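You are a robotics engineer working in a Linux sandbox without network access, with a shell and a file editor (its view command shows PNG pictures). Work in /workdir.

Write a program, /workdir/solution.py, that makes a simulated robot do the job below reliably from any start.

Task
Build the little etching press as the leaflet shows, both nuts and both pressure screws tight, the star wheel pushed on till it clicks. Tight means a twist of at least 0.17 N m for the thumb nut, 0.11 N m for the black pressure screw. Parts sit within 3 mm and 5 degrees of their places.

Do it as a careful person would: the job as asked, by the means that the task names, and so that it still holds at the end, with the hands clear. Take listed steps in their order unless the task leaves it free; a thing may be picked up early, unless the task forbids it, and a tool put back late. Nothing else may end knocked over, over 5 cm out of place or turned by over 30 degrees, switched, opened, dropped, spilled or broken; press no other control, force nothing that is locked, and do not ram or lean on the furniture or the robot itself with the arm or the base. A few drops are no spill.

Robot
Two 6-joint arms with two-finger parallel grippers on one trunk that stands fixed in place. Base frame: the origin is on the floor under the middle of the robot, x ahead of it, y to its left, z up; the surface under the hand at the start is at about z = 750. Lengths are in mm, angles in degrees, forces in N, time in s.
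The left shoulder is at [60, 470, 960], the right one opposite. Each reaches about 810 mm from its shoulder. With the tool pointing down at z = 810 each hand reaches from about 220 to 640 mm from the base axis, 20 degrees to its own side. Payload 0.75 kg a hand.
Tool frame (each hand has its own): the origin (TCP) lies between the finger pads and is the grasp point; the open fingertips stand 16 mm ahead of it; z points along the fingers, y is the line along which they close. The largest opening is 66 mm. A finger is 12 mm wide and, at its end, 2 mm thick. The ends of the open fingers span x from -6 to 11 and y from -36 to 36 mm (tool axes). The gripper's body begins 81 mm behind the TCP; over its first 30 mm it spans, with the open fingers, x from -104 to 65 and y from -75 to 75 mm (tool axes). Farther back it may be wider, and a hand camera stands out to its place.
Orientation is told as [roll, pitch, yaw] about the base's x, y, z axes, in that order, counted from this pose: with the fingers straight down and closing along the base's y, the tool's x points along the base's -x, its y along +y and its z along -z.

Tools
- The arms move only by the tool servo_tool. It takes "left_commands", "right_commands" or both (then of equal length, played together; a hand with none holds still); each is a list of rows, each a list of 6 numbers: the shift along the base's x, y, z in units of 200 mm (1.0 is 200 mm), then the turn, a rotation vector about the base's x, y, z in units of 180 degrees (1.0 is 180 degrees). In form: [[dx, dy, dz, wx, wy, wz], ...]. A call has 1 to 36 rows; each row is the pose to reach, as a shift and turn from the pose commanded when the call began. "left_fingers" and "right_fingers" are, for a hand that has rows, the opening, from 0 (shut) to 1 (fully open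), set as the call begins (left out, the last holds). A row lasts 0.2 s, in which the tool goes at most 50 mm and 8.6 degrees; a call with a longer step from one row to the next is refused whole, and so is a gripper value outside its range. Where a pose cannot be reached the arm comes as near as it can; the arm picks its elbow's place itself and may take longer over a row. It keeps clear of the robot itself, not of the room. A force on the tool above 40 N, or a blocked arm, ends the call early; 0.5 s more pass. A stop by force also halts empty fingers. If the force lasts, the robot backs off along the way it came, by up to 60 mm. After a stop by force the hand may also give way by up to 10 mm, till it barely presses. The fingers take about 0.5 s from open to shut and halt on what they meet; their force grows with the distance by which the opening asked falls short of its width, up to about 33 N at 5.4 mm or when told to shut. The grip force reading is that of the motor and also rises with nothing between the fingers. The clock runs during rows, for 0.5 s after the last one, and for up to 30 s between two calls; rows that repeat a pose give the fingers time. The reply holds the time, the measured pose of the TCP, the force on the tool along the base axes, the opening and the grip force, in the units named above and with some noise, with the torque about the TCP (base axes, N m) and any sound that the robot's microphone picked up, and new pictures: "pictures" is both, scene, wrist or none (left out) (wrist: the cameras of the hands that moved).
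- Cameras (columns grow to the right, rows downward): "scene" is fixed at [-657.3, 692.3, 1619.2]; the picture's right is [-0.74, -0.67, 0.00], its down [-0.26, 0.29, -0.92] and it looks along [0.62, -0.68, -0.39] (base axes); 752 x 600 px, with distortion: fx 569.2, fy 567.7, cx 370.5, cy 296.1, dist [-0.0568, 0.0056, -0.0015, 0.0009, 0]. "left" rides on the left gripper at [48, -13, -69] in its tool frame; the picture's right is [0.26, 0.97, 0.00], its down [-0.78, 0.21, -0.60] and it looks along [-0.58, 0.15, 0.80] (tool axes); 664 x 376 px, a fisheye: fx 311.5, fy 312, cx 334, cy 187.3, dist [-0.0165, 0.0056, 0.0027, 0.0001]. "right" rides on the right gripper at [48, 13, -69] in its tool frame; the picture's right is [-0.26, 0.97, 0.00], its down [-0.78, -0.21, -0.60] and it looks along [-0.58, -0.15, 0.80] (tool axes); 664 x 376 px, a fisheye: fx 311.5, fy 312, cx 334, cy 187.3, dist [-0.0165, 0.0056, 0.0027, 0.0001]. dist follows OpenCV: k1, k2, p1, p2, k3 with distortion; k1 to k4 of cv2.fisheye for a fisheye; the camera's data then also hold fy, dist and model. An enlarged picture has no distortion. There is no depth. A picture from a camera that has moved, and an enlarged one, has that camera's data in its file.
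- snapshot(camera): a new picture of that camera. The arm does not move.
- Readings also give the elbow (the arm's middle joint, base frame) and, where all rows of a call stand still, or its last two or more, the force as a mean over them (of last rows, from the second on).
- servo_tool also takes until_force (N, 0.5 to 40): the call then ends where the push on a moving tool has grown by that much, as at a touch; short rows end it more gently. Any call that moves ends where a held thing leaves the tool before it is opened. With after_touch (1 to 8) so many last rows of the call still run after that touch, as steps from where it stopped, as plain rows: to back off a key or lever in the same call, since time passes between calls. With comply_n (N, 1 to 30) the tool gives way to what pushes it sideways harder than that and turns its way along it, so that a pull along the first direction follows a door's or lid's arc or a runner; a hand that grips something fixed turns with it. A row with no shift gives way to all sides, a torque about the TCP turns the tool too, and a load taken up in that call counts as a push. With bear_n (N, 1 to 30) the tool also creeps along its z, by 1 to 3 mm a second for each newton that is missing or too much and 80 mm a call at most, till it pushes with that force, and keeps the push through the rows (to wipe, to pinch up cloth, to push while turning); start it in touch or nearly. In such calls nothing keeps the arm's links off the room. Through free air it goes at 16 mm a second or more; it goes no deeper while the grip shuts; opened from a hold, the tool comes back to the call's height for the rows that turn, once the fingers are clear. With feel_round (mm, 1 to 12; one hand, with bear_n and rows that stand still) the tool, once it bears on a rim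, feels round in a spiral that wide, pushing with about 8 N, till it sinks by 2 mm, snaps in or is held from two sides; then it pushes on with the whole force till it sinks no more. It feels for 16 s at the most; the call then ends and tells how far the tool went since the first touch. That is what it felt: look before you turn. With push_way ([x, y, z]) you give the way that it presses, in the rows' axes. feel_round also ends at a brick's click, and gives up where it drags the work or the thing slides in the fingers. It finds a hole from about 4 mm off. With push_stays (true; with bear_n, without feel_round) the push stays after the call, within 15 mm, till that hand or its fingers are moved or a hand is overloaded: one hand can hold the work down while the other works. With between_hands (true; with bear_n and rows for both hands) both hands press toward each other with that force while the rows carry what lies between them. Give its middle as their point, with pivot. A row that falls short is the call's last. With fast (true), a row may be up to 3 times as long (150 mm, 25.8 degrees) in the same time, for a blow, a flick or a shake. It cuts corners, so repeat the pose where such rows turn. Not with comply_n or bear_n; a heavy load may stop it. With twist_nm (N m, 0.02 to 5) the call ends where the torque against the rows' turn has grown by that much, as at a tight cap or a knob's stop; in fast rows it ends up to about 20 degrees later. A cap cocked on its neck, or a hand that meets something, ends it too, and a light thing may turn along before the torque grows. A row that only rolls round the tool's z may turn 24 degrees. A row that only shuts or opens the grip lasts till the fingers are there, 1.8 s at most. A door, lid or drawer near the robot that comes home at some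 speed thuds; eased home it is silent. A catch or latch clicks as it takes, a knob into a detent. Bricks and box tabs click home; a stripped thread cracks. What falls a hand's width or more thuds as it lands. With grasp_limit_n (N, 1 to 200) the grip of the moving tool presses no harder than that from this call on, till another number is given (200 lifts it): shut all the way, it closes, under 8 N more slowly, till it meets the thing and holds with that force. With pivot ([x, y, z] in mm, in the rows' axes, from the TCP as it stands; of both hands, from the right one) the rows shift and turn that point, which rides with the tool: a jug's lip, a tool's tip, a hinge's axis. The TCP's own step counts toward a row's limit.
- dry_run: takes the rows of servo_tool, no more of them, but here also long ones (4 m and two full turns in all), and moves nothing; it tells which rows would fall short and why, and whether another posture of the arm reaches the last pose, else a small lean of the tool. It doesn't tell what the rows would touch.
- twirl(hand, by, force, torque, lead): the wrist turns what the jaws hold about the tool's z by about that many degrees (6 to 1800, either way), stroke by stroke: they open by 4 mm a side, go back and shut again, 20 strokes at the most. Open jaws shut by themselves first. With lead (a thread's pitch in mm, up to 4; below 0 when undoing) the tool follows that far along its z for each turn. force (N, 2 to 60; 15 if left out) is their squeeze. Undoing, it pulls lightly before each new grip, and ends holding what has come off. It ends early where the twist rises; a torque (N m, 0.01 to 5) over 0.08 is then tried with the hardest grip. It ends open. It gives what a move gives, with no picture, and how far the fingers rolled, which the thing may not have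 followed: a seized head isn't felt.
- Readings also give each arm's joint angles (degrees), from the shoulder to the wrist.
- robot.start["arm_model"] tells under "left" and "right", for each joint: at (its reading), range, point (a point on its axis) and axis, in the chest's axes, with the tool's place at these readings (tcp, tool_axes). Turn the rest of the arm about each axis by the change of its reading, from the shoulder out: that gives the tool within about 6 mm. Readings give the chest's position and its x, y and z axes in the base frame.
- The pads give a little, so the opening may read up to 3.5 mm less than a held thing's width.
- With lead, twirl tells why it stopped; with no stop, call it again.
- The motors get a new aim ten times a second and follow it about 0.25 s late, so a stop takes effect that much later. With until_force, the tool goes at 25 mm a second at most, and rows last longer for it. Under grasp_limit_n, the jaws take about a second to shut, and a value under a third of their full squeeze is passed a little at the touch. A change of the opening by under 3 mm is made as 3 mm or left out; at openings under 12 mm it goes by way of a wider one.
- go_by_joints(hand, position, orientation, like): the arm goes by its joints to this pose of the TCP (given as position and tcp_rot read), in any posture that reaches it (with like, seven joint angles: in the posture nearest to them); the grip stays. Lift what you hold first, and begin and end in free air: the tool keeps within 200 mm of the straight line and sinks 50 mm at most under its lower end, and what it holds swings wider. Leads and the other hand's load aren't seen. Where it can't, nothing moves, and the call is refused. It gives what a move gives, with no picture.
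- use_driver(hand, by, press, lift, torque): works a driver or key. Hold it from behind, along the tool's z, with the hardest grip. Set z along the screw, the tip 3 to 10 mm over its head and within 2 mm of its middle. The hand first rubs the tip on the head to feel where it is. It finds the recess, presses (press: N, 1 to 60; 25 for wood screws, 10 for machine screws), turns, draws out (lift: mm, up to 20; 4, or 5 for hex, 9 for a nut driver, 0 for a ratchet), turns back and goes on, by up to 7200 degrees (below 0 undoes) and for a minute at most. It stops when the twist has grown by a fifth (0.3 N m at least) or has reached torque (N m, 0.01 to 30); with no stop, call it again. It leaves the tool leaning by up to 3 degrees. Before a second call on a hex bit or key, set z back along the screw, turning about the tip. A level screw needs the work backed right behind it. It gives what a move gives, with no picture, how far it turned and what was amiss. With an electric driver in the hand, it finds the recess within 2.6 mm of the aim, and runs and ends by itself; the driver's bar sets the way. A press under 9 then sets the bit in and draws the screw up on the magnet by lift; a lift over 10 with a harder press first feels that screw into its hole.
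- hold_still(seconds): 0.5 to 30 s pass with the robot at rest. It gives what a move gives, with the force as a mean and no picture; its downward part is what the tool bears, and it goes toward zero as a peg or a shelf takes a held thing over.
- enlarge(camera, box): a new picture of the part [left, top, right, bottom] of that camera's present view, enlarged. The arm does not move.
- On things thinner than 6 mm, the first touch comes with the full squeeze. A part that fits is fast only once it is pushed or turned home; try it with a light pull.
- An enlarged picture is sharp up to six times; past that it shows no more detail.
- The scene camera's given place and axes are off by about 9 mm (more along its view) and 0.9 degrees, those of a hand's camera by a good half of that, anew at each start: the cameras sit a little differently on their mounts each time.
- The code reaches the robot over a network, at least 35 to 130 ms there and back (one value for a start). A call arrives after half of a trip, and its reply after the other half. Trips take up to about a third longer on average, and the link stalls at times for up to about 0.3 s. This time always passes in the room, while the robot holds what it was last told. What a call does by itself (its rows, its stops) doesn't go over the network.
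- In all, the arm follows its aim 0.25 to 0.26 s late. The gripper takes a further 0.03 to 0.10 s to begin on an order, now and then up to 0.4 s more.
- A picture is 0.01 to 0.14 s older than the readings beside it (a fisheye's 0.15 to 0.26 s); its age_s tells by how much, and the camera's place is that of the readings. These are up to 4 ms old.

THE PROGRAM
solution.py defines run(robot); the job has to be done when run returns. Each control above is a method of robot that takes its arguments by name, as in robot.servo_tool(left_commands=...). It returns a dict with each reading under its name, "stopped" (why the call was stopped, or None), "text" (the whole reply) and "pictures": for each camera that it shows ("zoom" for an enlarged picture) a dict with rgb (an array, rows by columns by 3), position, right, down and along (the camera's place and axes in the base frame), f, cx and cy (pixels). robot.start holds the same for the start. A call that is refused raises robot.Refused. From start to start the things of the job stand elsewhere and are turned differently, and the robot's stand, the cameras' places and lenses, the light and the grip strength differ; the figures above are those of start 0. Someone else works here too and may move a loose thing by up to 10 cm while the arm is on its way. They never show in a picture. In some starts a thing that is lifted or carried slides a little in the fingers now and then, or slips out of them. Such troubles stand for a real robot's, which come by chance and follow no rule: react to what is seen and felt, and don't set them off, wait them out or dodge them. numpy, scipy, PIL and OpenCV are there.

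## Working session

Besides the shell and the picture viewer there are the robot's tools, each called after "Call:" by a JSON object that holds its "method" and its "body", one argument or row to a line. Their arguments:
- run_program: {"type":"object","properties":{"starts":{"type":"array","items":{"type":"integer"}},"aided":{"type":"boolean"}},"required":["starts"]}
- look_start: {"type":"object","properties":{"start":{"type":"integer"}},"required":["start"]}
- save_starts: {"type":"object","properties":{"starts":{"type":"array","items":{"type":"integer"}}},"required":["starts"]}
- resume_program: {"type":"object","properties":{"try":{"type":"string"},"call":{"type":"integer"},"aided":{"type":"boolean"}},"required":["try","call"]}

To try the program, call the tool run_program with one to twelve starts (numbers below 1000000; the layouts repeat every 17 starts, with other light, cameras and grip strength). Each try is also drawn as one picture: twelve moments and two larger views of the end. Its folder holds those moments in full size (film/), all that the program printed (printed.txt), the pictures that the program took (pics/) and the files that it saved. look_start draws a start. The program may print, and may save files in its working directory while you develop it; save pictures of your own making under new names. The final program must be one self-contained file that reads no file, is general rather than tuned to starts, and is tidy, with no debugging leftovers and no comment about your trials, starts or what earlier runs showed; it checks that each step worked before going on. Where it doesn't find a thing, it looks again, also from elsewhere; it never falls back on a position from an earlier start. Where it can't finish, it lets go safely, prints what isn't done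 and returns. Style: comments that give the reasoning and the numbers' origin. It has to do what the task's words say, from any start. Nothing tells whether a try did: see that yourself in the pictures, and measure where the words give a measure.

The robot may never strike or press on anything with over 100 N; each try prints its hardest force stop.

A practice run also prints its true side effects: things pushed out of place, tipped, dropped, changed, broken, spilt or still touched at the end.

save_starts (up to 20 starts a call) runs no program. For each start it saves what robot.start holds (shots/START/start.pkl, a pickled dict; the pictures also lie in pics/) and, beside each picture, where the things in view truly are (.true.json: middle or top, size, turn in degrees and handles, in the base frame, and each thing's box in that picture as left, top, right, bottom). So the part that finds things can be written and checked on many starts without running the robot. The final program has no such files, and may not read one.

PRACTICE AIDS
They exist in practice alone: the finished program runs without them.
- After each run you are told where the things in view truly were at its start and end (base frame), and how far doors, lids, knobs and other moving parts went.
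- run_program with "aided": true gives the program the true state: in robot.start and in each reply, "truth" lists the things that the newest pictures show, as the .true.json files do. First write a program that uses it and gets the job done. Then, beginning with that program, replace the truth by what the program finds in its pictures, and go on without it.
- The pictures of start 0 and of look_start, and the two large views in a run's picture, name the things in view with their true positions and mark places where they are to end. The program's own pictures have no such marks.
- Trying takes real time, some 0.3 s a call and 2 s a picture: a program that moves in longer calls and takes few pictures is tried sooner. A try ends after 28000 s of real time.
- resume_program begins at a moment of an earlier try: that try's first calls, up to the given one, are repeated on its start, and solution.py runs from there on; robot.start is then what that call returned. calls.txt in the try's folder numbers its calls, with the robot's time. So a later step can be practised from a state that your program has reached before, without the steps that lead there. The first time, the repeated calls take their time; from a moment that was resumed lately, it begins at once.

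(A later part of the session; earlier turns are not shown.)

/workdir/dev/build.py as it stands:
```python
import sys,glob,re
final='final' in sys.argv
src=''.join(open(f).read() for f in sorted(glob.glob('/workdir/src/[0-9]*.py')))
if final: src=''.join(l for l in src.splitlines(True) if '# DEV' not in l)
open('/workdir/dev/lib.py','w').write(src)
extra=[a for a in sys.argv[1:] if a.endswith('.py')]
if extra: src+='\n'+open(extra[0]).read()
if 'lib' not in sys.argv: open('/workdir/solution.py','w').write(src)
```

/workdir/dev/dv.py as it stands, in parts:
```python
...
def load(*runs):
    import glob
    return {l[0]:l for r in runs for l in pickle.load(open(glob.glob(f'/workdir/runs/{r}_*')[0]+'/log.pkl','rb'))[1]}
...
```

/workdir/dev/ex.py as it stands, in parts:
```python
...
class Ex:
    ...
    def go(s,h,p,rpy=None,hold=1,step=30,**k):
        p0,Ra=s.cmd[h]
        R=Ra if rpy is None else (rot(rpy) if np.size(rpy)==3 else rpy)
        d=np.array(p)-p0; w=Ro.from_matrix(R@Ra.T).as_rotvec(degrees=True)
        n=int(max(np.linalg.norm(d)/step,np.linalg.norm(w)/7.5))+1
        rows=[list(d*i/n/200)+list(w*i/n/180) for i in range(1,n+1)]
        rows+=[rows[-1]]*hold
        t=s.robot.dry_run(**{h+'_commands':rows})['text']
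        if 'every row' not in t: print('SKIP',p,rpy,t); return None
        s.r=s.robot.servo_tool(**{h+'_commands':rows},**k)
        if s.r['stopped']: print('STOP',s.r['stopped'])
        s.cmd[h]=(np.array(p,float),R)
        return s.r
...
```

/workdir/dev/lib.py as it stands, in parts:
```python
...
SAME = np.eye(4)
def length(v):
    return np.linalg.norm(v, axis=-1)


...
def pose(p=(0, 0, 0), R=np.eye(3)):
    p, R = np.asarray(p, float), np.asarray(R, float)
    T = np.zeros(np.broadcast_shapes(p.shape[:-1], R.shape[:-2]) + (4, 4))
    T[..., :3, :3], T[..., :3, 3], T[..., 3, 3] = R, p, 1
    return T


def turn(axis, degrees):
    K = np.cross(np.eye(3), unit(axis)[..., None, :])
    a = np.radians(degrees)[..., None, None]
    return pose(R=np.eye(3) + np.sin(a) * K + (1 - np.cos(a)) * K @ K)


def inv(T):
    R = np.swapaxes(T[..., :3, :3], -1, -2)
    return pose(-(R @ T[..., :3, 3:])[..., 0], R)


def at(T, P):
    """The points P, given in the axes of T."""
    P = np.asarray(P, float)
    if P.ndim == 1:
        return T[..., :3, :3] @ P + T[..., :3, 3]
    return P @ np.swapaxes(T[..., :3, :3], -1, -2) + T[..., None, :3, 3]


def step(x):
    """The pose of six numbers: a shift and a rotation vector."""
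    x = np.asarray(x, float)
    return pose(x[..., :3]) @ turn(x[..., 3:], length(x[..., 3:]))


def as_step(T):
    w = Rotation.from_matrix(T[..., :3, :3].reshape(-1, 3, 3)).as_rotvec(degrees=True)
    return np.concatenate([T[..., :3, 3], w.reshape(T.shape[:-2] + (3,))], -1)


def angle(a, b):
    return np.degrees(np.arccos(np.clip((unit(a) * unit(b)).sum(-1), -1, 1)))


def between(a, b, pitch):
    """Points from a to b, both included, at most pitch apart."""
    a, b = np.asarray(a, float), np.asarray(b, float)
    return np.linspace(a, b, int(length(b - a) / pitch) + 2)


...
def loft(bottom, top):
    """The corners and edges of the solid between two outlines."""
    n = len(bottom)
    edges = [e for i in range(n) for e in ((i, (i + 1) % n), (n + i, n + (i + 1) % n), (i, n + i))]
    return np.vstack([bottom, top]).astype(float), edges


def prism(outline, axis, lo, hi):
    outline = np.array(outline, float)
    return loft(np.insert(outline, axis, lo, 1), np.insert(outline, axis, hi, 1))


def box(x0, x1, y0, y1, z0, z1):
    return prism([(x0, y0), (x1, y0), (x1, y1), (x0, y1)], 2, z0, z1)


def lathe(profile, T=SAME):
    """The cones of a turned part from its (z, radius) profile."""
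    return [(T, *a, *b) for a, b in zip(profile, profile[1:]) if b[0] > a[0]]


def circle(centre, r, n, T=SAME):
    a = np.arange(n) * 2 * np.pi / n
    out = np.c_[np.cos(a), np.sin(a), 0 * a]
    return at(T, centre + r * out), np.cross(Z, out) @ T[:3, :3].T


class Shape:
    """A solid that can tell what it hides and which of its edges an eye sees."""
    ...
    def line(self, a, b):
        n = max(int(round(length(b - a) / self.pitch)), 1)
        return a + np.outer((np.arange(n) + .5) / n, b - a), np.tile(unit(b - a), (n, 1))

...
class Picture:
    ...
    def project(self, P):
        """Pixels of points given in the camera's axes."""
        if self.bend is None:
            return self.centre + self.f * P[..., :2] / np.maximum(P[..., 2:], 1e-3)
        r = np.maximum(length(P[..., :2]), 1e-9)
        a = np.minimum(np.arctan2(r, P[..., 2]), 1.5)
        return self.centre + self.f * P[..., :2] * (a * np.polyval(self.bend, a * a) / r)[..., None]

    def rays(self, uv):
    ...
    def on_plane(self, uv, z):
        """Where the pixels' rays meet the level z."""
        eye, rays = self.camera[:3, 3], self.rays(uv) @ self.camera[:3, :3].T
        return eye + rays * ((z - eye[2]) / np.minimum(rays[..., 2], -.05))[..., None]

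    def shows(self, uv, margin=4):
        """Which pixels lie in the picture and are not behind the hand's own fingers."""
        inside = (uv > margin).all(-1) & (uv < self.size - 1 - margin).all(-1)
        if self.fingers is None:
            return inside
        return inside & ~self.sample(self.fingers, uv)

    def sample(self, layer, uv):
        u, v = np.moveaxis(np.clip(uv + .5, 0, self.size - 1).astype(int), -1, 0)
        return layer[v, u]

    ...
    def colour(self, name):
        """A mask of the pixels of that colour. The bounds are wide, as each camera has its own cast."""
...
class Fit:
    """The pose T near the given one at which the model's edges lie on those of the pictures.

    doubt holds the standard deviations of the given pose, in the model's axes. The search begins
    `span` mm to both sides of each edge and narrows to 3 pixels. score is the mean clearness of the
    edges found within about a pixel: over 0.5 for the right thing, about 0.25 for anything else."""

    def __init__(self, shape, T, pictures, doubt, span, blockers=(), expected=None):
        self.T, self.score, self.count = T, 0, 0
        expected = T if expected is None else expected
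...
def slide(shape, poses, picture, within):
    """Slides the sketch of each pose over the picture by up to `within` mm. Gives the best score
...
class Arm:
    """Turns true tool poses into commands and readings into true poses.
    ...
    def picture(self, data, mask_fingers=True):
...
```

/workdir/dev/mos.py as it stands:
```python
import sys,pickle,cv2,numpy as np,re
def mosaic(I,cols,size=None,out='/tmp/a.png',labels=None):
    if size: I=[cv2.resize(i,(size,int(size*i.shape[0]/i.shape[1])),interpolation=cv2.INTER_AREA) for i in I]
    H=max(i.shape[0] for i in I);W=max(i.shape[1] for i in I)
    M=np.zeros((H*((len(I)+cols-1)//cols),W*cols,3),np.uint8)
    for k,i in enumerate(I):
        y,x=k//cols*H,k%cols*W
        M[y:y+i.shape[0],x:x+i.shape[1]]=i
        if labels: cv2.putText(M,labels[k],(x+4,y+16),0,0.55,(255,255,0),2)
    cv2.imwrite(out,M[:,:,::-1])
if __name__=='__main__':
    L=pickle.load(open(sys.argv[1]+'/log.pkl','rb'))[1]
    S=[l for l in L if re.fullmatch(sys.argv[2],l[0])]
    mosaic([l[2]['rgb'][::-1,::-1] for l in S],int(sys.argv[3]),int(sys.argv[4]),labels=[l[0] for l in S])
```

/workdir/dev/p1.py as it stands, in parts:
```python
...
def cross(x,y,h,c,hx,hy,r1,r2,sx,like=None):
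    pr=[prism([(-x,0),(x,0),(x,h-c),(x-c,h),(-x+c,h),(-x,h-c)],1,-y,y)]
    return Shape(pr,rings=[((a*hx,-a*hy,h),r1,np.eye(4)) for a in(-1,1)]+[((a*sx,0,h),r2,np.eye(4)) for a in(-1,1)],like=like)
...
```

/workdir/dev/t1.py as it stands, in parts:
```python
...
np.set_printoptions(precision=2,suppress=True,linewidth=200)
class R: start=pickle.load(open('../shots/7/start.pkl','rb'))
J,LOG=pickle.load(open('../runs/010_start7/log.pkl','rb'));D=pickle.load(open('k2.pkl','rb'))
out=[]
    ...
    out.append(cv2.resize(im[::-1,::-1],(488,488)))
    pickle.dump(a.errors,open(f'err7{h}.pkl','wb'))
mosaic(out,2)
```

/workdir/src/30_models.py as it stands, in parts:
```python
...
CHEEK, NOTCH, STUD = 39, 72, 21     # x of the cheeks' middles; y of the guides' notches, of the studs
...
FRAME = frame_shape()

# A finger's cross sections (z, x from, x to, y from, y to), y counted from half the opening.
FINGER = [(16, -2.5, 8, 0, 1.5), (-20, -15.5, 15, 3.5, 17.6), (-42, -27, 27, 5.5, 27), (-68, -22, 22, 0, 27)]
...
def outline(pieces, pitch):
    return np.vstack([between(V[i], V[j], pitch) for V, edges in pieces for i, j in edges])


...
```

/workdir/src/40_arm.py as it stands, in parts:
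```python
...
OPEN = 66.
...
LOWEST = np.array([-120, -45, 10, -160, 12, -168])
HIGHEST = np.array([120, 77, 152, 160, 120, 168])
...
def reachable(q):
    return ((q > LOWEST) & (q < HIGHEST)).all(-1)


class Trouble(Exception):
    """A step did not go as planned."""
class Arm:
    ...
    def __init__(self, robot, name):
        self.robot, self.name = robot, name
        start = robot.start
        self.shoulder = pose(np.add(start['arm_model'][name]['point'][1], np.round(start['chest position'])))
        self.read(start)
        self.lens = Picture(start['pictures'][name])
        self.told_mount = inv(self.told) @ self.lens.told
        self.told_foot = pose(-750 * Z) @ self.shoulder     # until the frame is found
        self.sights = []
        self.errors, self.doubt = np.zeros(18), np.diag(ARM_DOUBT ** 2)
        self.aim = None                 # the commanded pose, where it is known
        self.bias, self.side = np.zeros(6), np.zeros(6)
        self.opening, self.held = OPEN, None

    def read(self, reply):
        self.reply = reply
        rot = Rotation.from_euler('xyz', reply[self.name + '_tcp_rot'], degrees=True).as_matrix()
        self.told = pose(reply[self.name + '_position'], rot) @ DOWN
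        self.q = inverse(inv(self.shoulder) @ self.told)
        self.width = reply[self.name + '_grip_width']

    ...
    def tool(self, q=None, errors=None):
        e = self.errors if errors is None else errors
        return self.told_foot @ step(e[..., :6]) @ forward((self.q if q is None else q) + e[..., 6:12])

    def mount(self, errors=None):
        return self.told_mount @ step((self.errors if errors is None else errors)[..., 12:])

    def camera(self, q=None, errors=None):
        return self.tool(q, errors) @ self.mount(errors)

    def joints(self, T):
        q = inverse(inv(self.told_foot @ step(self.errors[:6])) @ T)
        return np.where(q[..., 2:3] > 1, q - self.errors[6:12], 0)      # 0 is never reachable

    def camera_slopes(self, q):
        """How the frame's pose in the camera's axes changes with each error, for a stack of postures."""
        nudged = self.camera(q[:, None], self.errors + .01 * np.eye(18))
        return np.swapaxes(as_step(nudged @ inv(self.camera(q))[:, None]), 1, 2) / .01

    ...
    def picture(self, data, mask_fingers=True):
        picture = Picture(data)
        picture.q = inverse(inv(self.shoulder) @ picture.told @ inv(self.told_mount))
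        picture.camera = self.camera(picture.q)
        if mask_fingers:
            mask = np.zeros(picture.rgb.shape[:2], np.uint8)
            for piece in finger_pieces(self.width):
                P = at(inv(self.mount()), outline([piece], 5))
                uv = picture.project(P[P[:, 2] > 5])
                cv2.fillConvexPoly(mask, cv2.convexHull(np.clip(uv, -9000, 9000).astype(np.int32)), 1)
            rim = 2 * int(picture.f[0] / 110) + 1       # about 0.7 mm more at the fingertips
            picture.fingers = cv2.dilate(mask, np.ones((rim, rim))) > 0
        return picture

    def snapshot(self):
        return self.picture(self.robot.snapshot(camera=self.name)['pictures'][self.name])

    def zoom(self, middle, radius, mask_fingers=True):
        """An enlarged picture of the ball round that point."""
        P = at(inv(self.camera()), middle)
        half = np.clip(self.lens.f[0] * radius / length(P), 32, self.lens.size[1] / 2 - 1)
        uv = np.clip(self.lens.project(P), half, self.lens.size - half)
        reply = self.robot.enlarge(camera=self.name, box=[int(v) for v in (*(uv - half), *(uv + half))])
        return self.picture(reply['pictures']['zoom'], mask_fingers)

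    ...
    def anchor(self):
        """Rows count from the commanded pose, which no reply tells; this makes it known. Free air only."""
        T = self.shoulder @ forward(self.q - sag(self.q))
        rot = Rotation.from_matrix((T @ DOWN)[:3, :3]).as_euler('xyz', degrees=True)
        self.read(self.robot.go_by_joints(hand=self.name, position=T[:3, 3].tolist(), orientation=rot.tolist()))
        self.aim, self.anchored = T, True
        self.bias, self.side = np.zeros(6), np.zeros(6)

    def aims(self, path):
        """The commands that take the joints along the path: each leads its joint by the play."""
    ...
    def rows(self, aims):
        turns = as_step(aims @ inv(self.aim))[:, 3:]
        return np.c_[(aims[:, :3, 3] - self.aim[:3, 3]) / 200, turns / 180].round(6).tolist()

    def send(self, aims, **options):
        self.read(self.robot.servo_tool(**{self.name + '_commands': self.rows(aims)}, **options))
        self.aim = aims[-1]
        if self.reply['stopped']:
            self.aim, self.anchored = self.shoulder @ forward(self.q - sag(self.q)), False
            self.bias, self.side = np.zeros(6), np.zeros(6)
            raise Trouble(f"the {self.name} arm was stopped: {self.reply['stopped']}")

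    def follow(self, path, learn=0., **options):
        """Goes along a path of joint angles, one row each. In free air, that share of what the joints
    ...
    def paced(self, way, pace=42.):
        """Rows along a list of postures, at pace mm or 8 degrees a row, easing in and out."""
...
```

View /tmp/a.png

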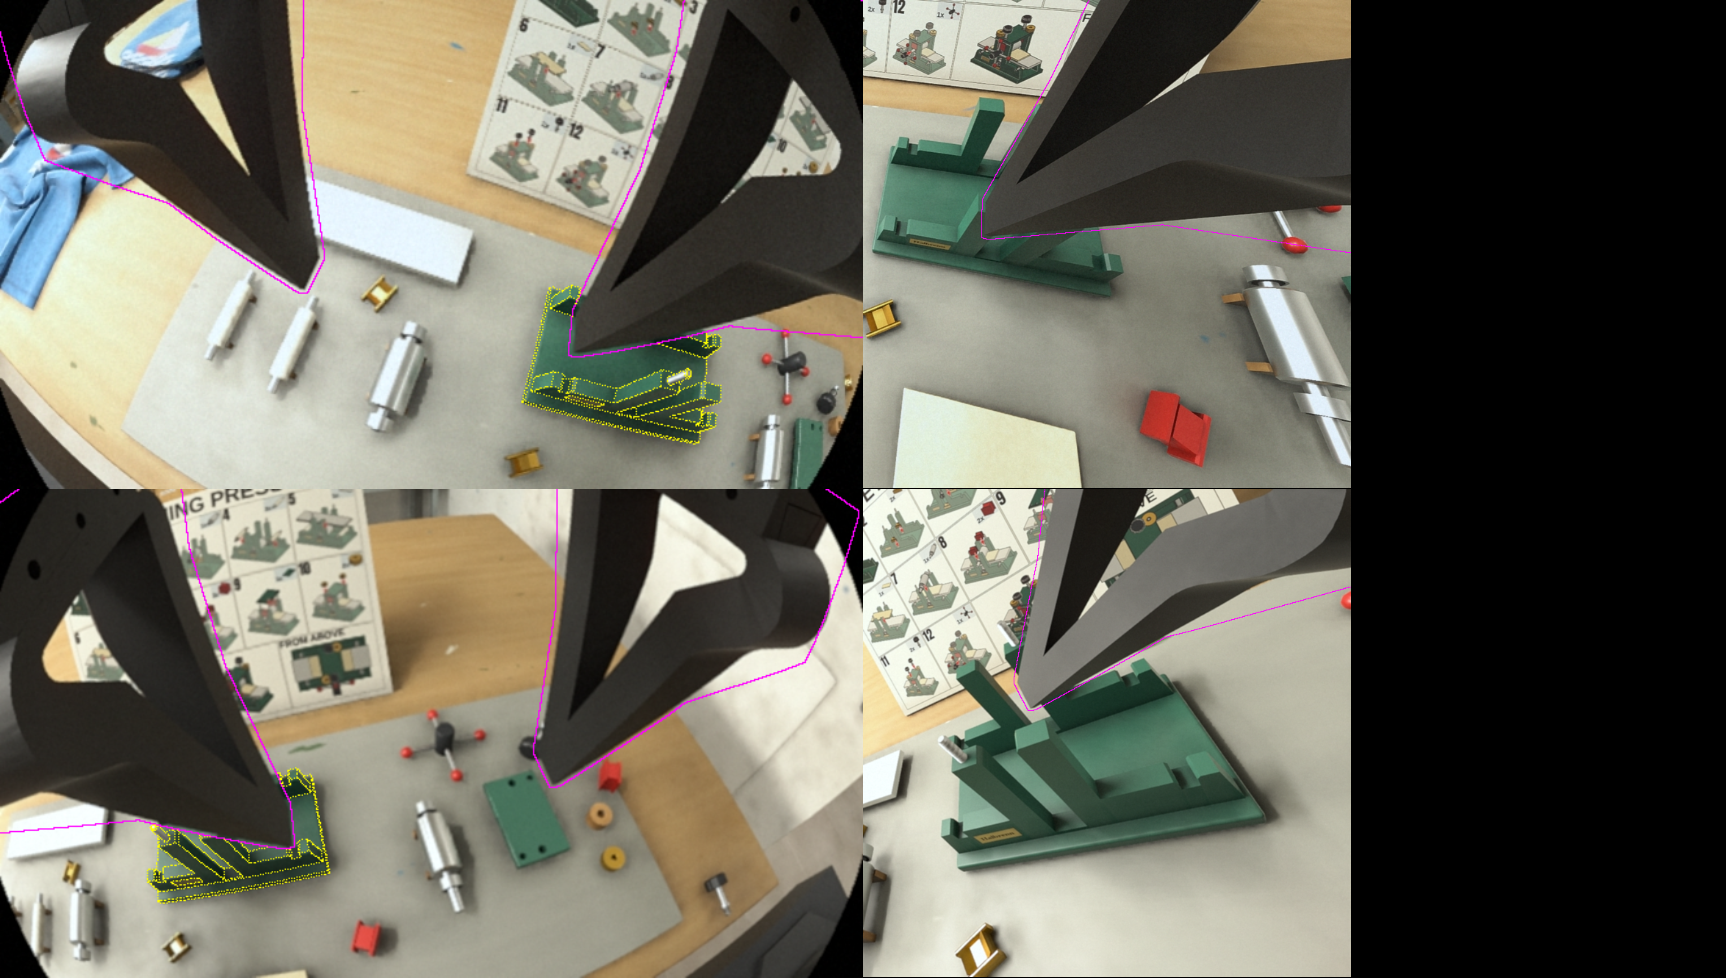

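```bash
cd /workdir/dev; cat > t2.py <<'E'
import pickle,time
from lib import *
from mos import mosaic
np.set_printoptions(precision=2,suppress=True,linewidth=200)
class R: start=pickle.load(open('../shots/7/start.pkl','rb'))
J,LOG=pickle.load(open('../runs/010_start7/log.pkl','rb'))
P=[]
for h in('left','right'):
    a=Arm(R,h);a.told_foot=pose((-455,0,-760))@a.shoulder;a.errors=pickle.load(open(f'err7{h}.pkl','rb'))
    P+=[a.picture(l[2]) for l in LOG if l[1]==h]+[a.picture(R.start['pictures'][h])]
def rect(T,us,vs,pics):
    G=at(T,np.stack([*np.meshgrid(us,vs),np.zeros((len(vs),len(us)))],-1).reshape(-1,3)).reshape(len(vs),len(us),3);S=[]
    for p in pics:
        c=at(inv(p.camera),G.reshape(-1,3)).reshape(G.shape);uv=p.project(c).astype(np.float32)
        im=cv2.remap(p.rgb,uv[...,0],uv[...,1],cv2.INTER_LINEAR).astype(np.float16);im[~(p.shows(uv)&(c[...,2]>50))]=np.nan;S.append(im)
    S=np.array(S);n=(~np.isnan(S[...,0])).sum(0);S.sort(0)
    return np.nan_to_num(np.take_along_axis(S,(n//2)[None,...,None].clip(0,len(S)-1),0)[0]).astype(np.uint8)
if __name__=='__main__':
    T=pose(R=np.array([[0,1,0],[1,0,0],[0,0,-1.]]).T)
    im=rect(T,np.arange(560,-600,-1.),np.arange(330,-300,-1.),P[::3]+[P[32],P[-1]]).copy()
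    for y in range(500,-600,-100): cv2.putText(im,str(y),(560-y-10,12),0,.4,(255,0,255));cv2.line(im,(560-y,14),(560-y,24),(255,0,255))
    for x in range(300,-300,-100): cv2.putText(im,str(x),(12,330-x+4),0,.4,(255,0,255));cv2.line(im,(0,330-x),(10,330-x),(255,0,255))
    mosaic([im],1)
E
python t2.py
```

```text
(no output)
```

View /tmp/a.png

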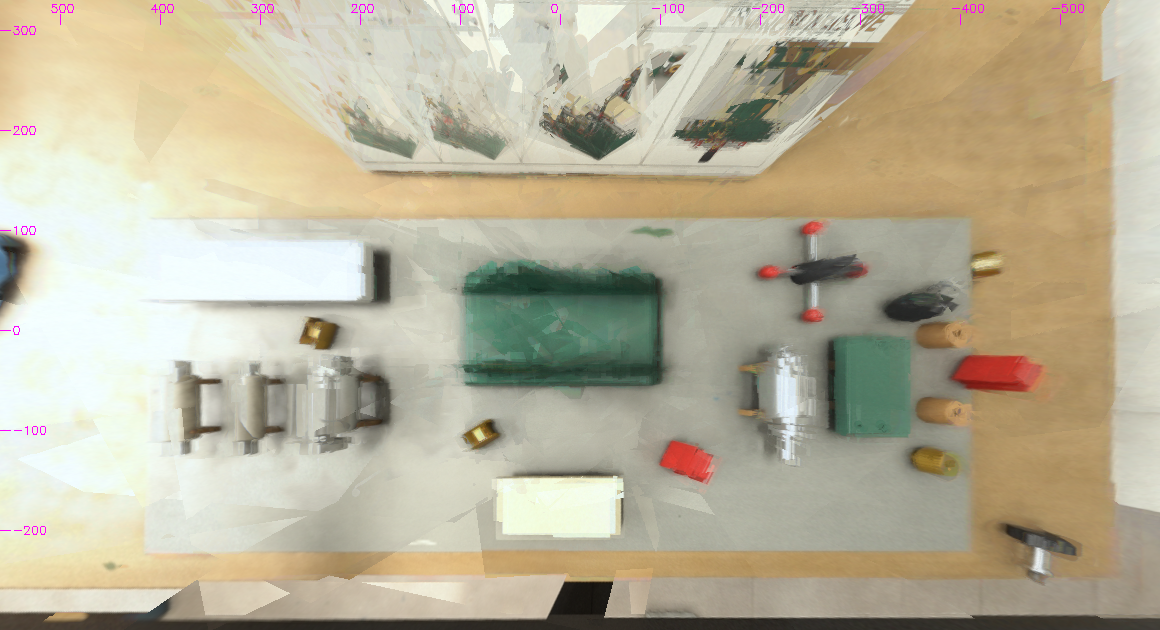

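```bash
cd /workdir/src
python - <<'E'
s=open('30_models.py').read()
i=s.index("# A finger's cross sections")
s=s[:i]+'''BOARD = (-220, 112, -410, 412)      # the frame is fixed on this 10 mm board: x from, x to, y from, y to
LEAFLET = Shape([prism([(143, -10), (400, -10), (400, 330), (225, 330)], 1, -215, 215)], pitch=200)


def ground(P):
    """The level under these points: the board, or the table round it."""
    x, y = P[..., 0], P[..., 1]
    return np.where((x > BOARD[0]) & (x < BOARD[1]) & (y > BOARD[2]) & (y < BOARD[3]), 0., -10.)


# A finger's cross sections (z, x from, x to, y from, y to), y counted from half the opening.
FINGER = [(16, -2.5, 8, 0, 1.5), (-20, -15.5, 15, 3.5, 17.6), (-42, -27, 26, 5.5, 27), (-68, -22, 22, 7, 27)]
FINGERTIP = np.array([2.5, 0, 16])
# The rest of the hand as boxes: the fingers' rail, the camera, the housing opposite, the wrist.
HAND = [(-24, 24, -75, 75, -95, -66), (24, 64, -30, 30, -90, -58), (-104, -24, -24, 24, -130, -81),
        (-35, 35, -35, 35, -230, -95)]


def finger_pieces(opening):
    pieces = []
    for side in (1, -1):
        rings = [[(x, side * (opening / 2 + y), z) for x, y in ((x0, y0), (x1, y0), (x1, y1), (x0, y1))]
                 for z, x0, x1, y0, y1 in FINGER]
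        pieces += [loft(a, b) for a, b in zip(rings, rings[1:])]
    return pieces


def skin(pieces, pitch):
    """Points over the sides of lofted pieces."""
    points = []
    for V, _ in pieces:
        n = len(V) // 2
        for ring in np.linspace(V[:n], V[n:], int(length(V[n:] - V[:n]).max() / pitch) + 2):
            points += [between(a, b, pitch)[1:] for a, b in zip(ring, np.roll(ring, 1, 0))]
    return np.vstack(points)


TIP_SKIN, ROOT_SKIN = skin(finger_pieces(0)[:1], 4.5), skin(finger_pieces(0)[1:3], 10)
HAND_SKIN = skin([box(*b) for b in HAND], 22)


def both_fingers(points, opening):
    points = points + opening / 2 * Y
    return np.vstack([points, points * [1, -1, 1]])


def pinches(points, closing, leans, depth):
    """Tool poses in a part's axes. The fingers close along that axis and their tips pass the point by
    depth; at lean 0 they point along -z. The camera may be on either side."""
    grips = []
    for point in points:
        for lean in leans:
            for y in (closing, -closing):
                R = turn(closing, lean) @ pose(R=np.c_[np.cross(y, -Z), y, -Z])
                grips.append(pose(point) @ R @ pose(depth * Z - FINGERTIP))
    return np.array(grips)


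class Kind:
    """A kind of part.

    rests: turns that bring it from its own axes to each way it can lie, the usual one first;
    alike: turns that leave it as it is; holds: (width, tool poses) for each way to take it;
    tints: for each colour, points within the solid that show in it; squeeze: the grip's limit in N."""

    def __init__(self, name, count, shape, tints, rests, alike, holds=(), squeeze=200, stand=None):
        self.name, self.count, self.shape, self.squeeze, self.stand = name, count, shape, squeeze, stand
        self.tints = {colour: np.array(P, float) for colour, P in tints.items()}
        self.alike, self.round = np.array(alike), len(alike) > 4
        self.rests = [pose(-at(R, shape.middle) * [1, 1, 0] - at(R, shape.corners)[:, 2].min() * Z) @ R for R in rests]
        if holds:
            self.grips = np.vstack([grips for _, grips in holds])
            self.widths = np.concatenate([np.full(len(grips), width) for width, grips in holds])


def grid(xs, ys, zs):
    return [(x, y, z) for x in xs for y in ys for z in zs]


def block_shape(flange, core):
    """A bearing block: a core with a V seat, 20 x 12.8, between two flanges that straddle a cheek."""
    flanges = [prism(np.array(flange) * [side, 1], 1, -14, 14) for side in (-1, 1)]
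    halves = [prism(np.array(core[0]) * [side, 1], 0, -6.35, 6.35) for side in (-1, 1)]
    return Shape(flanges + halves + [box(-6.35, 6.35, -4.3, 4.3, *core[1])], pitch=.8)


def roller_shape(half, shaft=None):
    """A roller along z from the profile of its half; the long shaft points to -z."""
    other = [(-z, r) for z, r in half[::-1]]
    if shaft:
        other[:2] = [(z - shaft + half[-1][0], r) for z, r in other[:2]]
    return Shape(cones=lathe(other + half), pitch=1.5)


def star_shape():
    cones, balls = lathe([(0, 10.5), (34.6, 10.5), (36, 9.1)]), []
    for R in turn(Z, np.arange(0, 360, 90)):
        cones += lathe([(10.5, 2.5), (37, 2.5)], pose(9 * Z) @ R @ turn(Y, 90))
        balls.append((at(R, (43.3, 0, 9)), 6.4))
    return Shape(cones=cones, balls=balls, pitch=1.2)


SPINS, HALF_TURN = turn(Z, np.arange(0, 360, 15)), [SAME, turn(Z, 180)]
ON_SIDE, ON_END, UPSIDE_DOWN = turn(Y, 90), turn(X, 90), turn(X, 180)
ALL_ROUND, FROM_ABOVE, ACROSS = np.arange(-180, 180, 7.5), np.arange(-67.5, 68, 7.5), np.arange(45, 136, 7.5)
ROLLER = [(26.5, 15), (28, 13.5), (28, 5), (34, 5), (34, 10), (44, 10), (44, 5), (45.2, 5), (46, 4.2)]
ROLLER_TINT = {'pale': grid([0], [0], [-24, -12, 0, 12, 24])}
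BOTH_WAYS = np.vstack([SPINS, UPSIDE_DOWN @ SPINS])

SHORT = Kind('short bearing block', 2,
             block_shape([(6.4, 1), (7.4, 0), (9.4, 0), (9.4, 9), (8.4, 10), (7.4, 10), (6.4, 9)],
                         ([(4.3, 0), (10, 0), (10, 11.7), (4.3, 6)], (0, 6))),
             {'brass': grid([-8, 0, 8], [-8, 0, 8], [4])}, [SAME, UPSIDE_DOWN, ON_SIDE, ON_END], HALF_TURN,
             [(18.8, pinches([(0, 0, 6)], X, ALL_ROUND, 2)), (28, pinches([(0, 0, 6)], Y, ALL_ROUND[::2], 4))])
TALL = Kind('tall bearing block', 2,
            block_shape([(6.4, 4.2), (7.6, 3), (9.4, 3), (9.4, 26), (7.6, 26), (6.4, 24.8)],
                        ([(4.3, 26), (10, 26), (10, 0), (4.3, 5.7)], (5.7, 26))),
            {'red': grid([-7, 7], [-8, 8], [8, 15, 22])}, [SAME, UPSIDE_DOWN, ON_SIDE, ON_END], HALF_TURN,
            [(18.8, pinches([(0, 0, 18)], X, ALL_ROUND, 2)), (28, pinches([(0, 0, 15)], Y, ALL_ROUND[::2], 6))])
LOWER = Kind('lower roller', 1, roller_shape(ROLLER), ROLLER_TINT, [ON_SIDE], BOTH_WAYS,
             [(30, pinches([(0, 0, 0)], Y, ACROSS, 7))], stand=7)
UPPER = Kind('long-shafted roller', 1, roller_shape(ROLLER, 67), ROLLER_TINT, [ON_SIDE], SPINS,
             [(30, pinches([(0, 0, 0)], Y, ACROSS, 7))], stand=7)
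GUIDE = Kind('guide roller', 2, roller_shape([(30.1, 8), (31.6, 6.5), (31.6, 4), (44.5, 4), (45, 3.5)]),
             ROLLER_TINT, [ON_SIDE], BOTH_WAYS, [(16, pinches([(0, 0, 0)], Y, ACROSS, 4))], stand=7)
BED = Kind('bed', 1, Shape([box(-29, 29, -100, 100, 0, 8)], pitch=2),
           {'pale': grid([-20, 20], [-80, -40, 0, 40, 80], [7])}, [SAME], HALF_TURN,
           [(58, pinches([(0, 0, 4.5)], X, FROM_ABOVE, 1.5))], stand=9)
FELT = Kind('felt', 1, Shape([box(-27, 27, -55, 55, 0, 5)], pitch=2),
            {'pale': grid([-20, 20], [-45, -20, 0, 20, 45], [4])}, [SAME], HALF_TURN,
            [(54, pinches([(0, 43, 2.5)], X, FROM_ABOVE, 1.5))], squeeze=6, stand=9)
CROSSHEAD = Kind('crosshead', 1,
                 Shape([prism([(-48, 0), (48, 0), (48, 7), (47, 8), (-47, 8), (-48, 7)], 1, -29, 29)],
                       rings=[((s * CHEEK, y, 8), r) for s in (-1, 1) for y, r in ((-s * STUD, 3.5), (0, 4.25))]),
                 {'green': grid([-25, 0, 25], [-20, 0, 20], [7])}, [SAME], HALF_TURN,
                 [(58, pinches([(0, 0, 4.5)], Y, FROM_ABOVE, 1.5))], stand=9)
NUT = Kind('thumb nut', 2,
           Shape(cones=lathe([(0, 7), (4.5, 7), (4.5, 12.2), (14, 12.2)]),
                 rings=[((0, 0, 0), 3.5), ((0, 0, 14), 3.5)], pitch=.8),
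           {'brass': circle(10 * Z, 8, 8)[0]}, [SAME, UPSIDE_DOWN, ON_SIDE], SPINS,
           [(24.4, pinches([(0, 0, 9.5)], Y, ALL_ROUND, 3))])
SCREW = Kind('pressure screw', 2,
             Shape(cones=lathe([(0, 2.4), (1.6, 4), (11, 4), (11, 6), (14, 6), (14, 4), (35.6, 4), (35.6, 13),
                                (36.6, 14), (48, 14), (49, 13)]), pitch=.8),
             {'black': circle(42 * Z, 8, 8)[0]}, [ON_SIDE, UPSIDE_DOWN], SPINS,
             [(28, pinches([(0, 0, 42.5)], Y, ALL_ROUND, 3))])
STAR = Kind('star wheel', 1, star_shape(), {'black': grid([0], [0], [22, 26, 30]), 'red': circle(9 * Z, 43.3, 4)[0]},
            [SAME], SPINS, [(21, pinches([(0, 0, 26)], Y, FROM_ABOVE, 5))])
BUSH = Kind('wooden bush', 2, Shape(cones=lathe([(0, 14), (20, 14)]), rings=[((0, 0, 20), 5)]),
            {'wood': circle(16 * Z, 9, 8)[0]}, [SAME], SPINS)
KINDS = [UPPER, LOWER, GUIDE, BED, FELT, CROSSHEAD, STAR, SCREW, TALL, NUT, SHORT, BUSH]
'''
open('30_models.py','w').write(s)
s=open('40_arm.py').read()
s=s.replace("P = at(inv(self.mount()), outline([piece], 5))","P = at(inv(self.mount()), skin([piece], 8))")
s=s.replace("        self.aim = None                 # the commanded pose, where it is known\n","        self.aim, self.anchored = self.told, False      # the commanded pose, and whether it is sure\n")
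open('40_arm.py','w').write(s)
E
cat > 50_site.py <<'E'


# ---------------------------------------------------------------------------------------------
# What stands where, and paths that keep clear of it.
# ---------------------------------------------------------------------------------------------
class Site:
    """A map of the greatest height at each millimetre: all obstacles count as solid down to the table."""
    CORNER, SIZE = np.array([-500, -850]), np.array([900, 1700])

    def __init__(self, solids):
        self.heights = np.full(self.SIZE, -10, np.float32)
        x0, x1, y0, y1 = BOARD - np.repeat(self.CORNER, 2)
        self.heights[x0:x1, y0:y1] = 0
        self.widened = {}
        for shape, T in solids:
            for body, planes in zip(shape.bodies, np.split(shape.planes, shape.first[1:])):
                self.add(at(T, body), planes @ inv(T))

    def add(self, corners, planes):
        lo = np.clip(np.floor(corners[:, :2].min(0) - self.CORNER), 0, self.SIZE - 1).astype(int)
        hi = np.clip(np.ceil(corners[:, :2].max(0) - self.CORNER) + 1, 1, self.SIZE).astype(int)
        x, y = np.ogrid[lo[0]:hi[0], lo[1]:hi[1]]
        top, bottom = corners[:, 2].max(), corners[:, 2].min()
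        for a, b, c, d in planes:
            room = .3 - (a * (x + self.CORNER[0]) + b * (y + self.CORNER[1]) + d)
            if c > -1e-3:
                top = np.minimum(top, room / max(c, 1e-3))
            else:
                bottom = np.maximum(bottom, room / c)
        patch = self.heights[lo[0]:hi[0], lo[1]:hi[1]]
        np.maximum(patch, np.where(top >= bottom, top, -10), out=patch)

    def over(self, P, margin):
        """How high the points are over the highest thing within margin mm of them."""
        if margin not in self.widened:
            self.widened[margin] = cv2.dilate(self.heights, np.ones((2 * margin + 1,) * 2)).astype(np.float16)
        i = np.clip(P[..., 0] + (.5 - self.CORNER[0]), 0, self.SIZE[0] - 1).astype(np.int32)
        j = np.clip(P[..., 1] + (.5 - self.CORNER[1]), 0, self.SIZE[1] - 1).astype(np.int32)
        return P[..., 2] - self.widened[margin][i, j]

    def clears(self, tools, opening, carried=None, wide=False):
        """Which of the tool poses keep the hand clear: by a millimetre at the fingertips for careful
        moves, or widely for quick ones, in which the arm strays by up to a centimetre."""
        groups = [(HAND_SKIN, *((18, 16) if wide else (10, 4))),
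                  (both_fingers(TIP_SKIN, opening), *((10, 12) if wide else (1, 0))),
                  (both_fingers(ROOT_SKIN, opening), *((10, 12) if wide else (4, 2)))]
        if carried is not None:
            groups.append((carried, *((10, 12) if wide else (1, 0))))
        clear = np.ones(len(tools), bool)
        for points, margin, height in groups:
            for some in np.array_split(np.flatnonzero(clear), clear.sum() // 200 + 1):
                clear[some] = (self.over(at(tools[some], points), margin) > height).all(1)
        return clear


def strain(q):
    """A cost that keeps postures away from the joints' ends, the stretched elbow and the straight wrist."""
    near = np.maximum(0, 1 - np.minimum(q - LOWEST, HIGHEST - q) / [10, 8, 15, 25, 18, 25])
    return np.where(reachable(q), (2 * near ** 2).sum(-1), np.inf)


def effort(a, b):
    """About the seconds that a move between two postures takes."""
    return (np.abs(a - b) / [25, 25, 35, 40, 40, 40]).max(-1)


def find_way(arm, site, goal):
    """Postures from here to the goal. Tipping the upper arm back lifts the hand even at full stretch."""
    carried = None if arm.held is None else at(arm.held.grip, arm.held.kind.shape.P[::3])
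    ends = arm.tool(np.array([arm.q, goal]))[:, None, :3, 3]
    for lifts in sorted(((a, b) for a in (0, 4, 9, 16, 26) for b in (0, 4, 9, 16, 26)), key=sum):
        way = [arm.q, *(np.maximum(q - lift * np.eye(6)[1], LOWEST) for q, lift in zip((arm.q, goal), lifts)), goal]
        tools = arm.tool(np.vstack([between(a, b, 1.2) for a, b in zip(way, way[1:])]))
        # Near its ends the way is as close to things as the ends are, and the arm is slow there.
        at_end = length(tools[:, :3, 3] - ends).min(0) < 22
        at_end[0] = False
        if site.clears(tools[at_end], arm.opening, carried).all() \
                and site.clears(tools[1:][~at_end[1:]], arm.opening, carried, wide=True).all():
            return way
    return None


def travel(arm, site, goal, **options):
    """A quick move through free air. False where there is no way or the robot itself is in it."""
    way = find_way(arm, site, goal)
    if way is None:
        return False
    if not arm.anchored:
        arm.anchor()
    path = arm.paced(way)
    trial = arm.rows(arm.aims(path)[0][::-1][::len(path) // 36 + 1][::-1])
    if 'every row' not in arm.robot.dry_run(**{arm.name + '_commands': trial})['text']:
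        note('dry run refuses', goal)  # DEV
        return False
    arm.bias = arm.bias * .5
    arm.follow(path, learn=.7, **options)
    return True


def views(arm, site, target, distances, lowest=45, count=500):
    """Postures that show the target between the open fingers, from at least `lowest` degrees up."""
    random = np.random.default_rng(int(arm.reply['t'] * 10))
    spin, roll = random.uniform(-180, 180, (2, count))
    slant = np.degrees(np.arccos(random.uniform(np.sin(np.radians(lowest)), 1, count)))
    # The fingers take up the picture's lower half, so the target is put 8 degrees above its middle.
    cameras = pose(target) @ turn(Z, spin) @ turn(Y, 180 - slant) @ turn(Z, roll) \
        @ pose(-random.uniform(*distances, count)[:, None] * Z) @ turn(X, -8)
    q = arm.joints(cameras @ inv(arm.mount()))
    q = q[strain(q) < 1]
    return q[site.clears(arm.tool(q), OPEN, wide=True)]


def travel_to_best(arm, site, postures, costs):
    for i in np.argsort(costs + effort(postures, arm.q) + strain(postures))[:8]:
        if travel(arm, site, postures[i]):
            return True
    return False


def park(arm, site):
    """Takes the hand up and out to its own side, where the other arm never comes."""
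    side = np.sign(arm.shoulder[1, 3])
    if side * arm.q[0] < 5 or arm.q[1] > 5:
        travel_to_best(arm, site, np.array([[side * a, -5, 100, 0, 80, r] for a in (10, 25) for r in (0, arm.q[5])]), 0)


# ---------------------------------------------------------------------------------------------
# Finding the frame, and calibrating an arm on it.
# ---------------------------------------------------------------------------------------------
FRAME_TINT = np.array(grid([-20, 0, 20], [-80, -50, 50, 80], [8]) + grid([-39, 39], [-20, 20], [50, 90]), float)


def green_patches(picture):
    """The middles of green patches on the table that are large enough for the frame, largest first."""
    mask = cv2.morphologyEx(picture.colour('green').astype(np.uint8), cv2.MORPH_OPEN, np.ones((5, 5)))
    _, _, stats, centres = cv2.connectedComponentsWithStats(mask)
    spots = picture.on_plane(centres[1:], 30)
    areas = stats[1:, 4] * (length(spots - picture.camera[:3, 3]) / picture.f[0]) ** 2
    return [spots[i] for i in np.argsort(-areas) if areas[i] > 4000 and length(spots[i] - picture.camera[:3, 3]) < 750]


def match_frame(picture, poses, within):
    """The best fit of the frame that starts from one of these poses."""
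    scores, pixels = slide(FRAME, poses, picture, within)
    eye, fits = picture.camera[:3, 3], []
    for i in np.argsort(-scores)[:6]:
        middle = at(poses[i], FRAME.middle)
        moved = eye + picture.camera[:3, :3] @ picture.rays(pixels[i]) * length(middle - eye)
        fits.append(Fit(FRAME, pose(moved - middle) @ poses[i], [picture], [20, 20, 20, 6, 6, 6], 12))
        if fits[-1].score > .6:
            break
    best = max(fits, key=lambda fit: fit.score)
    green = picture.sample(picture.colour('green'), picture.pixels(at(best.T, FRAME_TINT))).mean()
    note('frame', len(poses), scores.max(), [round(f.score, 2) for f in fits], best.count, green, as_step(best.T))  # DEV
    return best if best.score > .45 and best.count > 500 and green > .5 else None


def find_frame(arm):
    """Looks for the frame and makes it the origin of this arm's world. The hand stays high meanwhile."""
    random = np.random.default_rng(0)
    site = Site([(Shape([box(-499, 399, -849, 849, 0, 140)], pitch=900), SAME)])
    for y in (0, 200, -200, 0, 350, -350):
        arm.told_foot = pose((-500, 0, -755)) @ arm.shoulder
        spot = np.array([0, y, 30.])
        for _ in range(3):
            q = views(arm, site, spot, (300, 380), 40, 1500)
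            q = q[at(arm.tool(q), HAND_SKIN)[..., 0].max(1) < max(spot[0], -50) + 70]     # short of the leaflet
            if not travel_to_best(arm, site, q, angle(arm.camera(q)[:, :3, 0], Y) / 20):
                break
            picture = arm.snapshot()
            patches = green_patches(picture)
            if not patches:
                break
            spot = patches[0]
            # The hand may be tilted by several degrees; the nameplate faces the robot more or less.
            poses = pose(spot) @ step(random.normal(size=(200, 6)) * [0, 0, 10, 4, 4, 10]) @ pose(-30 * Z)
            fit = match_frame(picture, poses, 40)
            if fit:
                yaw = np.degrees(np.arctan2(fit.T[1, 0], fit.T[0, 0]))
                move = inv(pose(fit.T[:3, 3] * [1, 1, 0]) @ turn(Z, yaw * (abs(yaw) > 12)))
                arm.told_foot, picture.camera, fit.T = move @ arm.told_foot, move @ picture.camera, move @ fit.T
                arm.calibrate(picture, fit)
                return
    raise Trouble(f'the {arm.name} hand cannot find the press frame')


def calibrate(arm, site):
    """Looks at the frame from the postures that tell most about the arm's errors, until these leave
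    less than half a millimetre of doubt."""
    random = np.random.default_rng(0)
    noise = np.diag(np.square([.2, .2, .3, .08, .08, .06]))
    for _ in range(16):
        rough = len(arm.sights) < 3
        q = views(arm, site, FRAME.middle - 15 * Z, (290, 360) if rough else (215, 330), 35, 1500)
        q = q[at(arm.tool(q), np.vstack([HAND_SKIN, FINGERTIP]))[..., 2].min(1) > (185 if rough else 145)]
        J = arm.camera_slopes(q)
        spread = J @ arm.doubt @ np.swapaxes(J, 1, 2)
        if len(arm.sights) >= 8 and np.median(np.trace(spread[:, :3, :3], axis1=1, axis2=2)) < .3 ** 2:
            return
        gain = np.linalg.slogdet(np.eye(6) + spread @ np.linalg.inv(noise))[1]
        if not travel_to_best(arm, site, q, -5 * gain / gain.std() / 3):
            continue
        picture = arm.zoom(FRAME.middle - 15 * Z, 125)
        J = arm.camera_slopes(picture.q[None])[0]
        guesses = random.multivariate_normal(np.zeros(6), J @ arm.doubt @ J.T, 80)
        fit = match_frame(picture, step(guesses if abs(guesses).max() > 3 else np.zeros((1, 6))), abs(guesses).max())
        if fit:
            arm.calibrate(picture, fit)
    if len(arm.sights) < 6:
        raise Trouble(f'the {arm.name} hand sees the frame too seldom to be calibrated')
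E
cat > 05_dev.py <<'E'
import pickle, time, os  # DEV
def note(*a):  # DEV
    import numpy  # DEV
    with numpy.printoptions(precision=2, suppress=True, linewidth=200), open('notes.txt', 'a') as f:  # DEV
        print('%.0f|' % time.process_time(), *[round(float(x), 2) if isinstance(x, (float, numpy.floating)) else x for x in a], file=f)  # DEV
E
cat > ../dev/x_survey.py <<'E'
def run(robot):
    arms=[Arm(robot,h) for h in('left','right')]
    high=Site([(Shape([box(-499,399,-849,849,0,140)],pitch=900),SAME)])
    for a in arms: a.told_foot=pose((-500,0,-755))@a.shoulder
    park(arms[0],high)
    site=Site([(FRAME,SAME),(LEAFLET,SAME),(Shape([box(-499,399,-849,849,0,45)],pitch=900),SAME)])
    out=[]
    for a in arms[::-1]:
        find_frame(a);calibrate(a,site);note(a.name,a.reply['t'],len(a.sights),a.errors)
        side=np.sign(a.shoulder[1,3])
        for k,y in enumerate(side*np.arange(70,620,160)):
            for x in (-170,40)[::1-2*(k%2)]:
                q=views(a,site,np.array([x,y,0.]),(270,330),45,2500)
                q=q[at(a.tool(q),np.vstack([HAND_SKIN,FINGERTIP]))[...,2].min(1)>150]
                C=a.camera(q)
                if travel_to_best(a,site,q,angle(C[:,:3,0],Y)/15+angle(C[:,:3,2],-Z)/10):
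                    d=robot.snapshot(camera=a.name)['pictures'][a.name];out.append((a.name,d,a.width))
                else: note('no view',x,y)
        park(a,site);note(a.reply['t'])
    pickle.dump((robot.start,{a.name:(a.told_foot,a.errors) for a in arms},out),open('survey.pkl','wb'))
E
cd ../dev; python build.py x_survey.py; python -c "
import time;t=time.time()
from lib import *
print(time.time()-t,len(TIP_SKIN),len(ROOT_SKIN),len(HAND_SKIN),[(k.name,len(k.shape.P)) for k in KINDS],len(FRAME.P))
t=time.time();s=Site([(FRAME,SAME),(LEAFLET,SAME)]);print(time.time()-t)
import resource;print(resource.getrusage(0).ru_maxrss)
"
```

```text
0.4524085521697998 162 124 274 [('long-shafted roller', 594), ('lower roller', 594), ('guide roller', 212), ('bed', 532), ('felt', 336), ('crosshead', 854), ('star wheel', 259), ('pressure screw', 658), ('tall bearing block', 1232), ('thumb nut', 352), ('short bearing block', 962), ('wooden bush', 205)] 2068
0.008229732513427734
94568
```

Call:
{"method": "run_program", "body": {
  "starts": [7,1]
}}

```text
start 7: the program ran to its end; ended at 123 s after 131 calls; force stops 0; side effects: none; picture: runs/013_start7/film.png
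truly, at the start (base frame, mm): short bearing block middle [351.0, 79.0, 766.0], turned 121.0 degrees; tall bearing block middle [328.0, -115.0, 773.0], turned 153.0 degrees; guide roller middle [380.0, 290.0, 775.0], turned -90.0 degrees; short bearing block middle [452.0, 241.0, 766.0], turned -20.0 degrees; tall bearing block middle [413.0, -409.0, 773.0], turned -33.0 degrees; guide roller middle [380.0, 355.0, 775.0], turned -90.0 degrees; lower roller middle [385.0, 200.0, 782.0], turned -90.0 degrees; long-shafted roller middle [384.0, -200.0, 782.0], turned -90.0 degrees; little press bed middle [510.0, 280.0, 773.0], turned -90.0 degrees; felt pad middle [285.0, 0.0, 772.0], turned -90.0 degrees; crosshead middle [400.0, -295.0, 773.0], turned -90.0 degrees; thumb nut middle [522.0, -430.0, 759.0], turned 13.0 degrees; thumb nut middle [326.0, -365.0, 767.0], turned 139.0 degrees; black pressure screw middle [229.0, -479.0, 764.0], turned 84.0 degrees; black pressure screw middle [486.0, -349.0, 774.0], turned -50.0 degrees; little star wheel middle [512.0, -245.0, 778.0], turned -90.0 degrees
truly, at the end (base frame, mm): short bearing block middle [351.0, 79.0, 766.0], turned 121.0 degrees; tall bearing block middle [328.0, -115.0, 773.0], turned 153.0 degrees; guide roller middle [380.0, 290.0, 775.0], turned -90.0 degrees; short bearing block middle [452.0, 241.0, 766.0], turned -20.0 degrees; tall bearing block middle [413.0, -409.0, 773.0], turned -33.0 degrees; guide roller middle [380.0, 355.0, 775.0], turned -90.0 degrees; lower roller middle [385.0, 200.0, 782.0], turned -90.0 degrees; long-shafted roller middle [384.0, -200.0, 782.0], turned -90.0 degrees; little press bed middle [510.0, 280.0, 773.0], turned -90.0 degrees; felt pad middle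 [285.0, 0.0, 772.0], turned -90.0 degrees; crosshead middle [400.0, -295.0, 773.0], turned -90.0 degrees; thumb nut middle [522.0, -430.0, 759.0], turned 13.0 degrees; thumb nut middle [326.0, -365.0, 767.0], turned 139.0 degrees; black pressure screw middle [229.0, -479.0, 764.0], turned 84.0 degrees; black pressure screw middle [486.0, -349.0, 774.0], turned -50.0 degrees; little star wheel middle [512.0, -245.0, 778.0], turned -90.0 degrees

start 1: the program ran to its end; ended at 93 s after 137 calls; force stops 0; side effects: none; picture: runs/013_start1/film.png
truly, at the start (base frame, mm): short bearing block middle [370.0, 195.0, 766.0], turned -117.0 degrees; tall bearing block middle [418.0, -37.0, 773.0], turned -103.0 degrees; guide roller middle [480.0, 340.0, 775.0], turned -90.0 degrees; short bearing block middle [549.0, 464.0, 766.0], turned -176.0 degrees; tall bearing block middle [404.0, -283.0, 773.0], turned -76.0 degrees; guide roller middle [480.0, 405.0, 775.0], turned -90.0 degrees; lower roller middle [485.0, 250.0, 782.0], turned -90.0 degrees; long-shafted roller middle [485.0, -150.0, 782.0], turned -90.0 degrees; little press bed middle [610.0, 330.0, 773.0], turned -90.0 degrees; felt pad middle [385.0, 50.0, 772.0], turned -90.0 degrees; crosshead middle [500.0, -245.0, 773.0], turned -90.0 degrees; thumb nut middle [442.0, 46.0, 767.0], turned 15.0 degrees; thumb nut middle [353.0, -42.0, 767.0], turned -89.0 degrees; black pressure screw middle [383.0, -128.0, 774.0], turned -119.0 degrees; black pressure screw middle [670.0, -283.0, 774.0], turned 73.0 degrees; little star wheel middle [612.0, -195.0, 778.0], turned -90.0 degrees
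truly, at the end (base frame, mm): short bearing block middle [370.0, 195.0, 766.0], turned -117.0 degrees; tall bearing block middle [418.0, -37.0, 773.0], turned -103.0 degrees; guide roller middle [480.0, 340.0, 775.0], turned -90.0 degrees; short bearing block middle [549.0, 464.0, 766.0], turned -176.0 degrees; tall bearing block middle [404.0, -283.0, 773.0], turned -76.0 degrees; guide roller middle [480.0, 405.0, 775.0], turned -90.0 degrees; lower roller middle [485.0, 250.0, 782.0], turned -90.0 degrees; long-shafted roller middle [485.0, -150.0, 782.0], turned -90.0 degrees; little press bed middle [610.0, 330.0, 773.0], turned -90.0 degrees; felt pad middle [385.0, 50.0, 772.0], turned -90.0 degrees; crosshead middle [500.0, -245.0, 773.0], turned -90.0 degrees; thumb nut middle [442.0, 46.0, 767.0], turned 15.0 degrees; thumb nut middle [353.0, -42.0, 767.0], turned -89.0 degrees; black pressure screw middle [383.0, -128.0, 774.0], turned -119.0 degrees; black pressure screw middle [670.0, -283.0, 774.0], turned 73.0 degrees; little star wheel middle [612.0, -195.0, 778.0], turned -90.0 degrees
```

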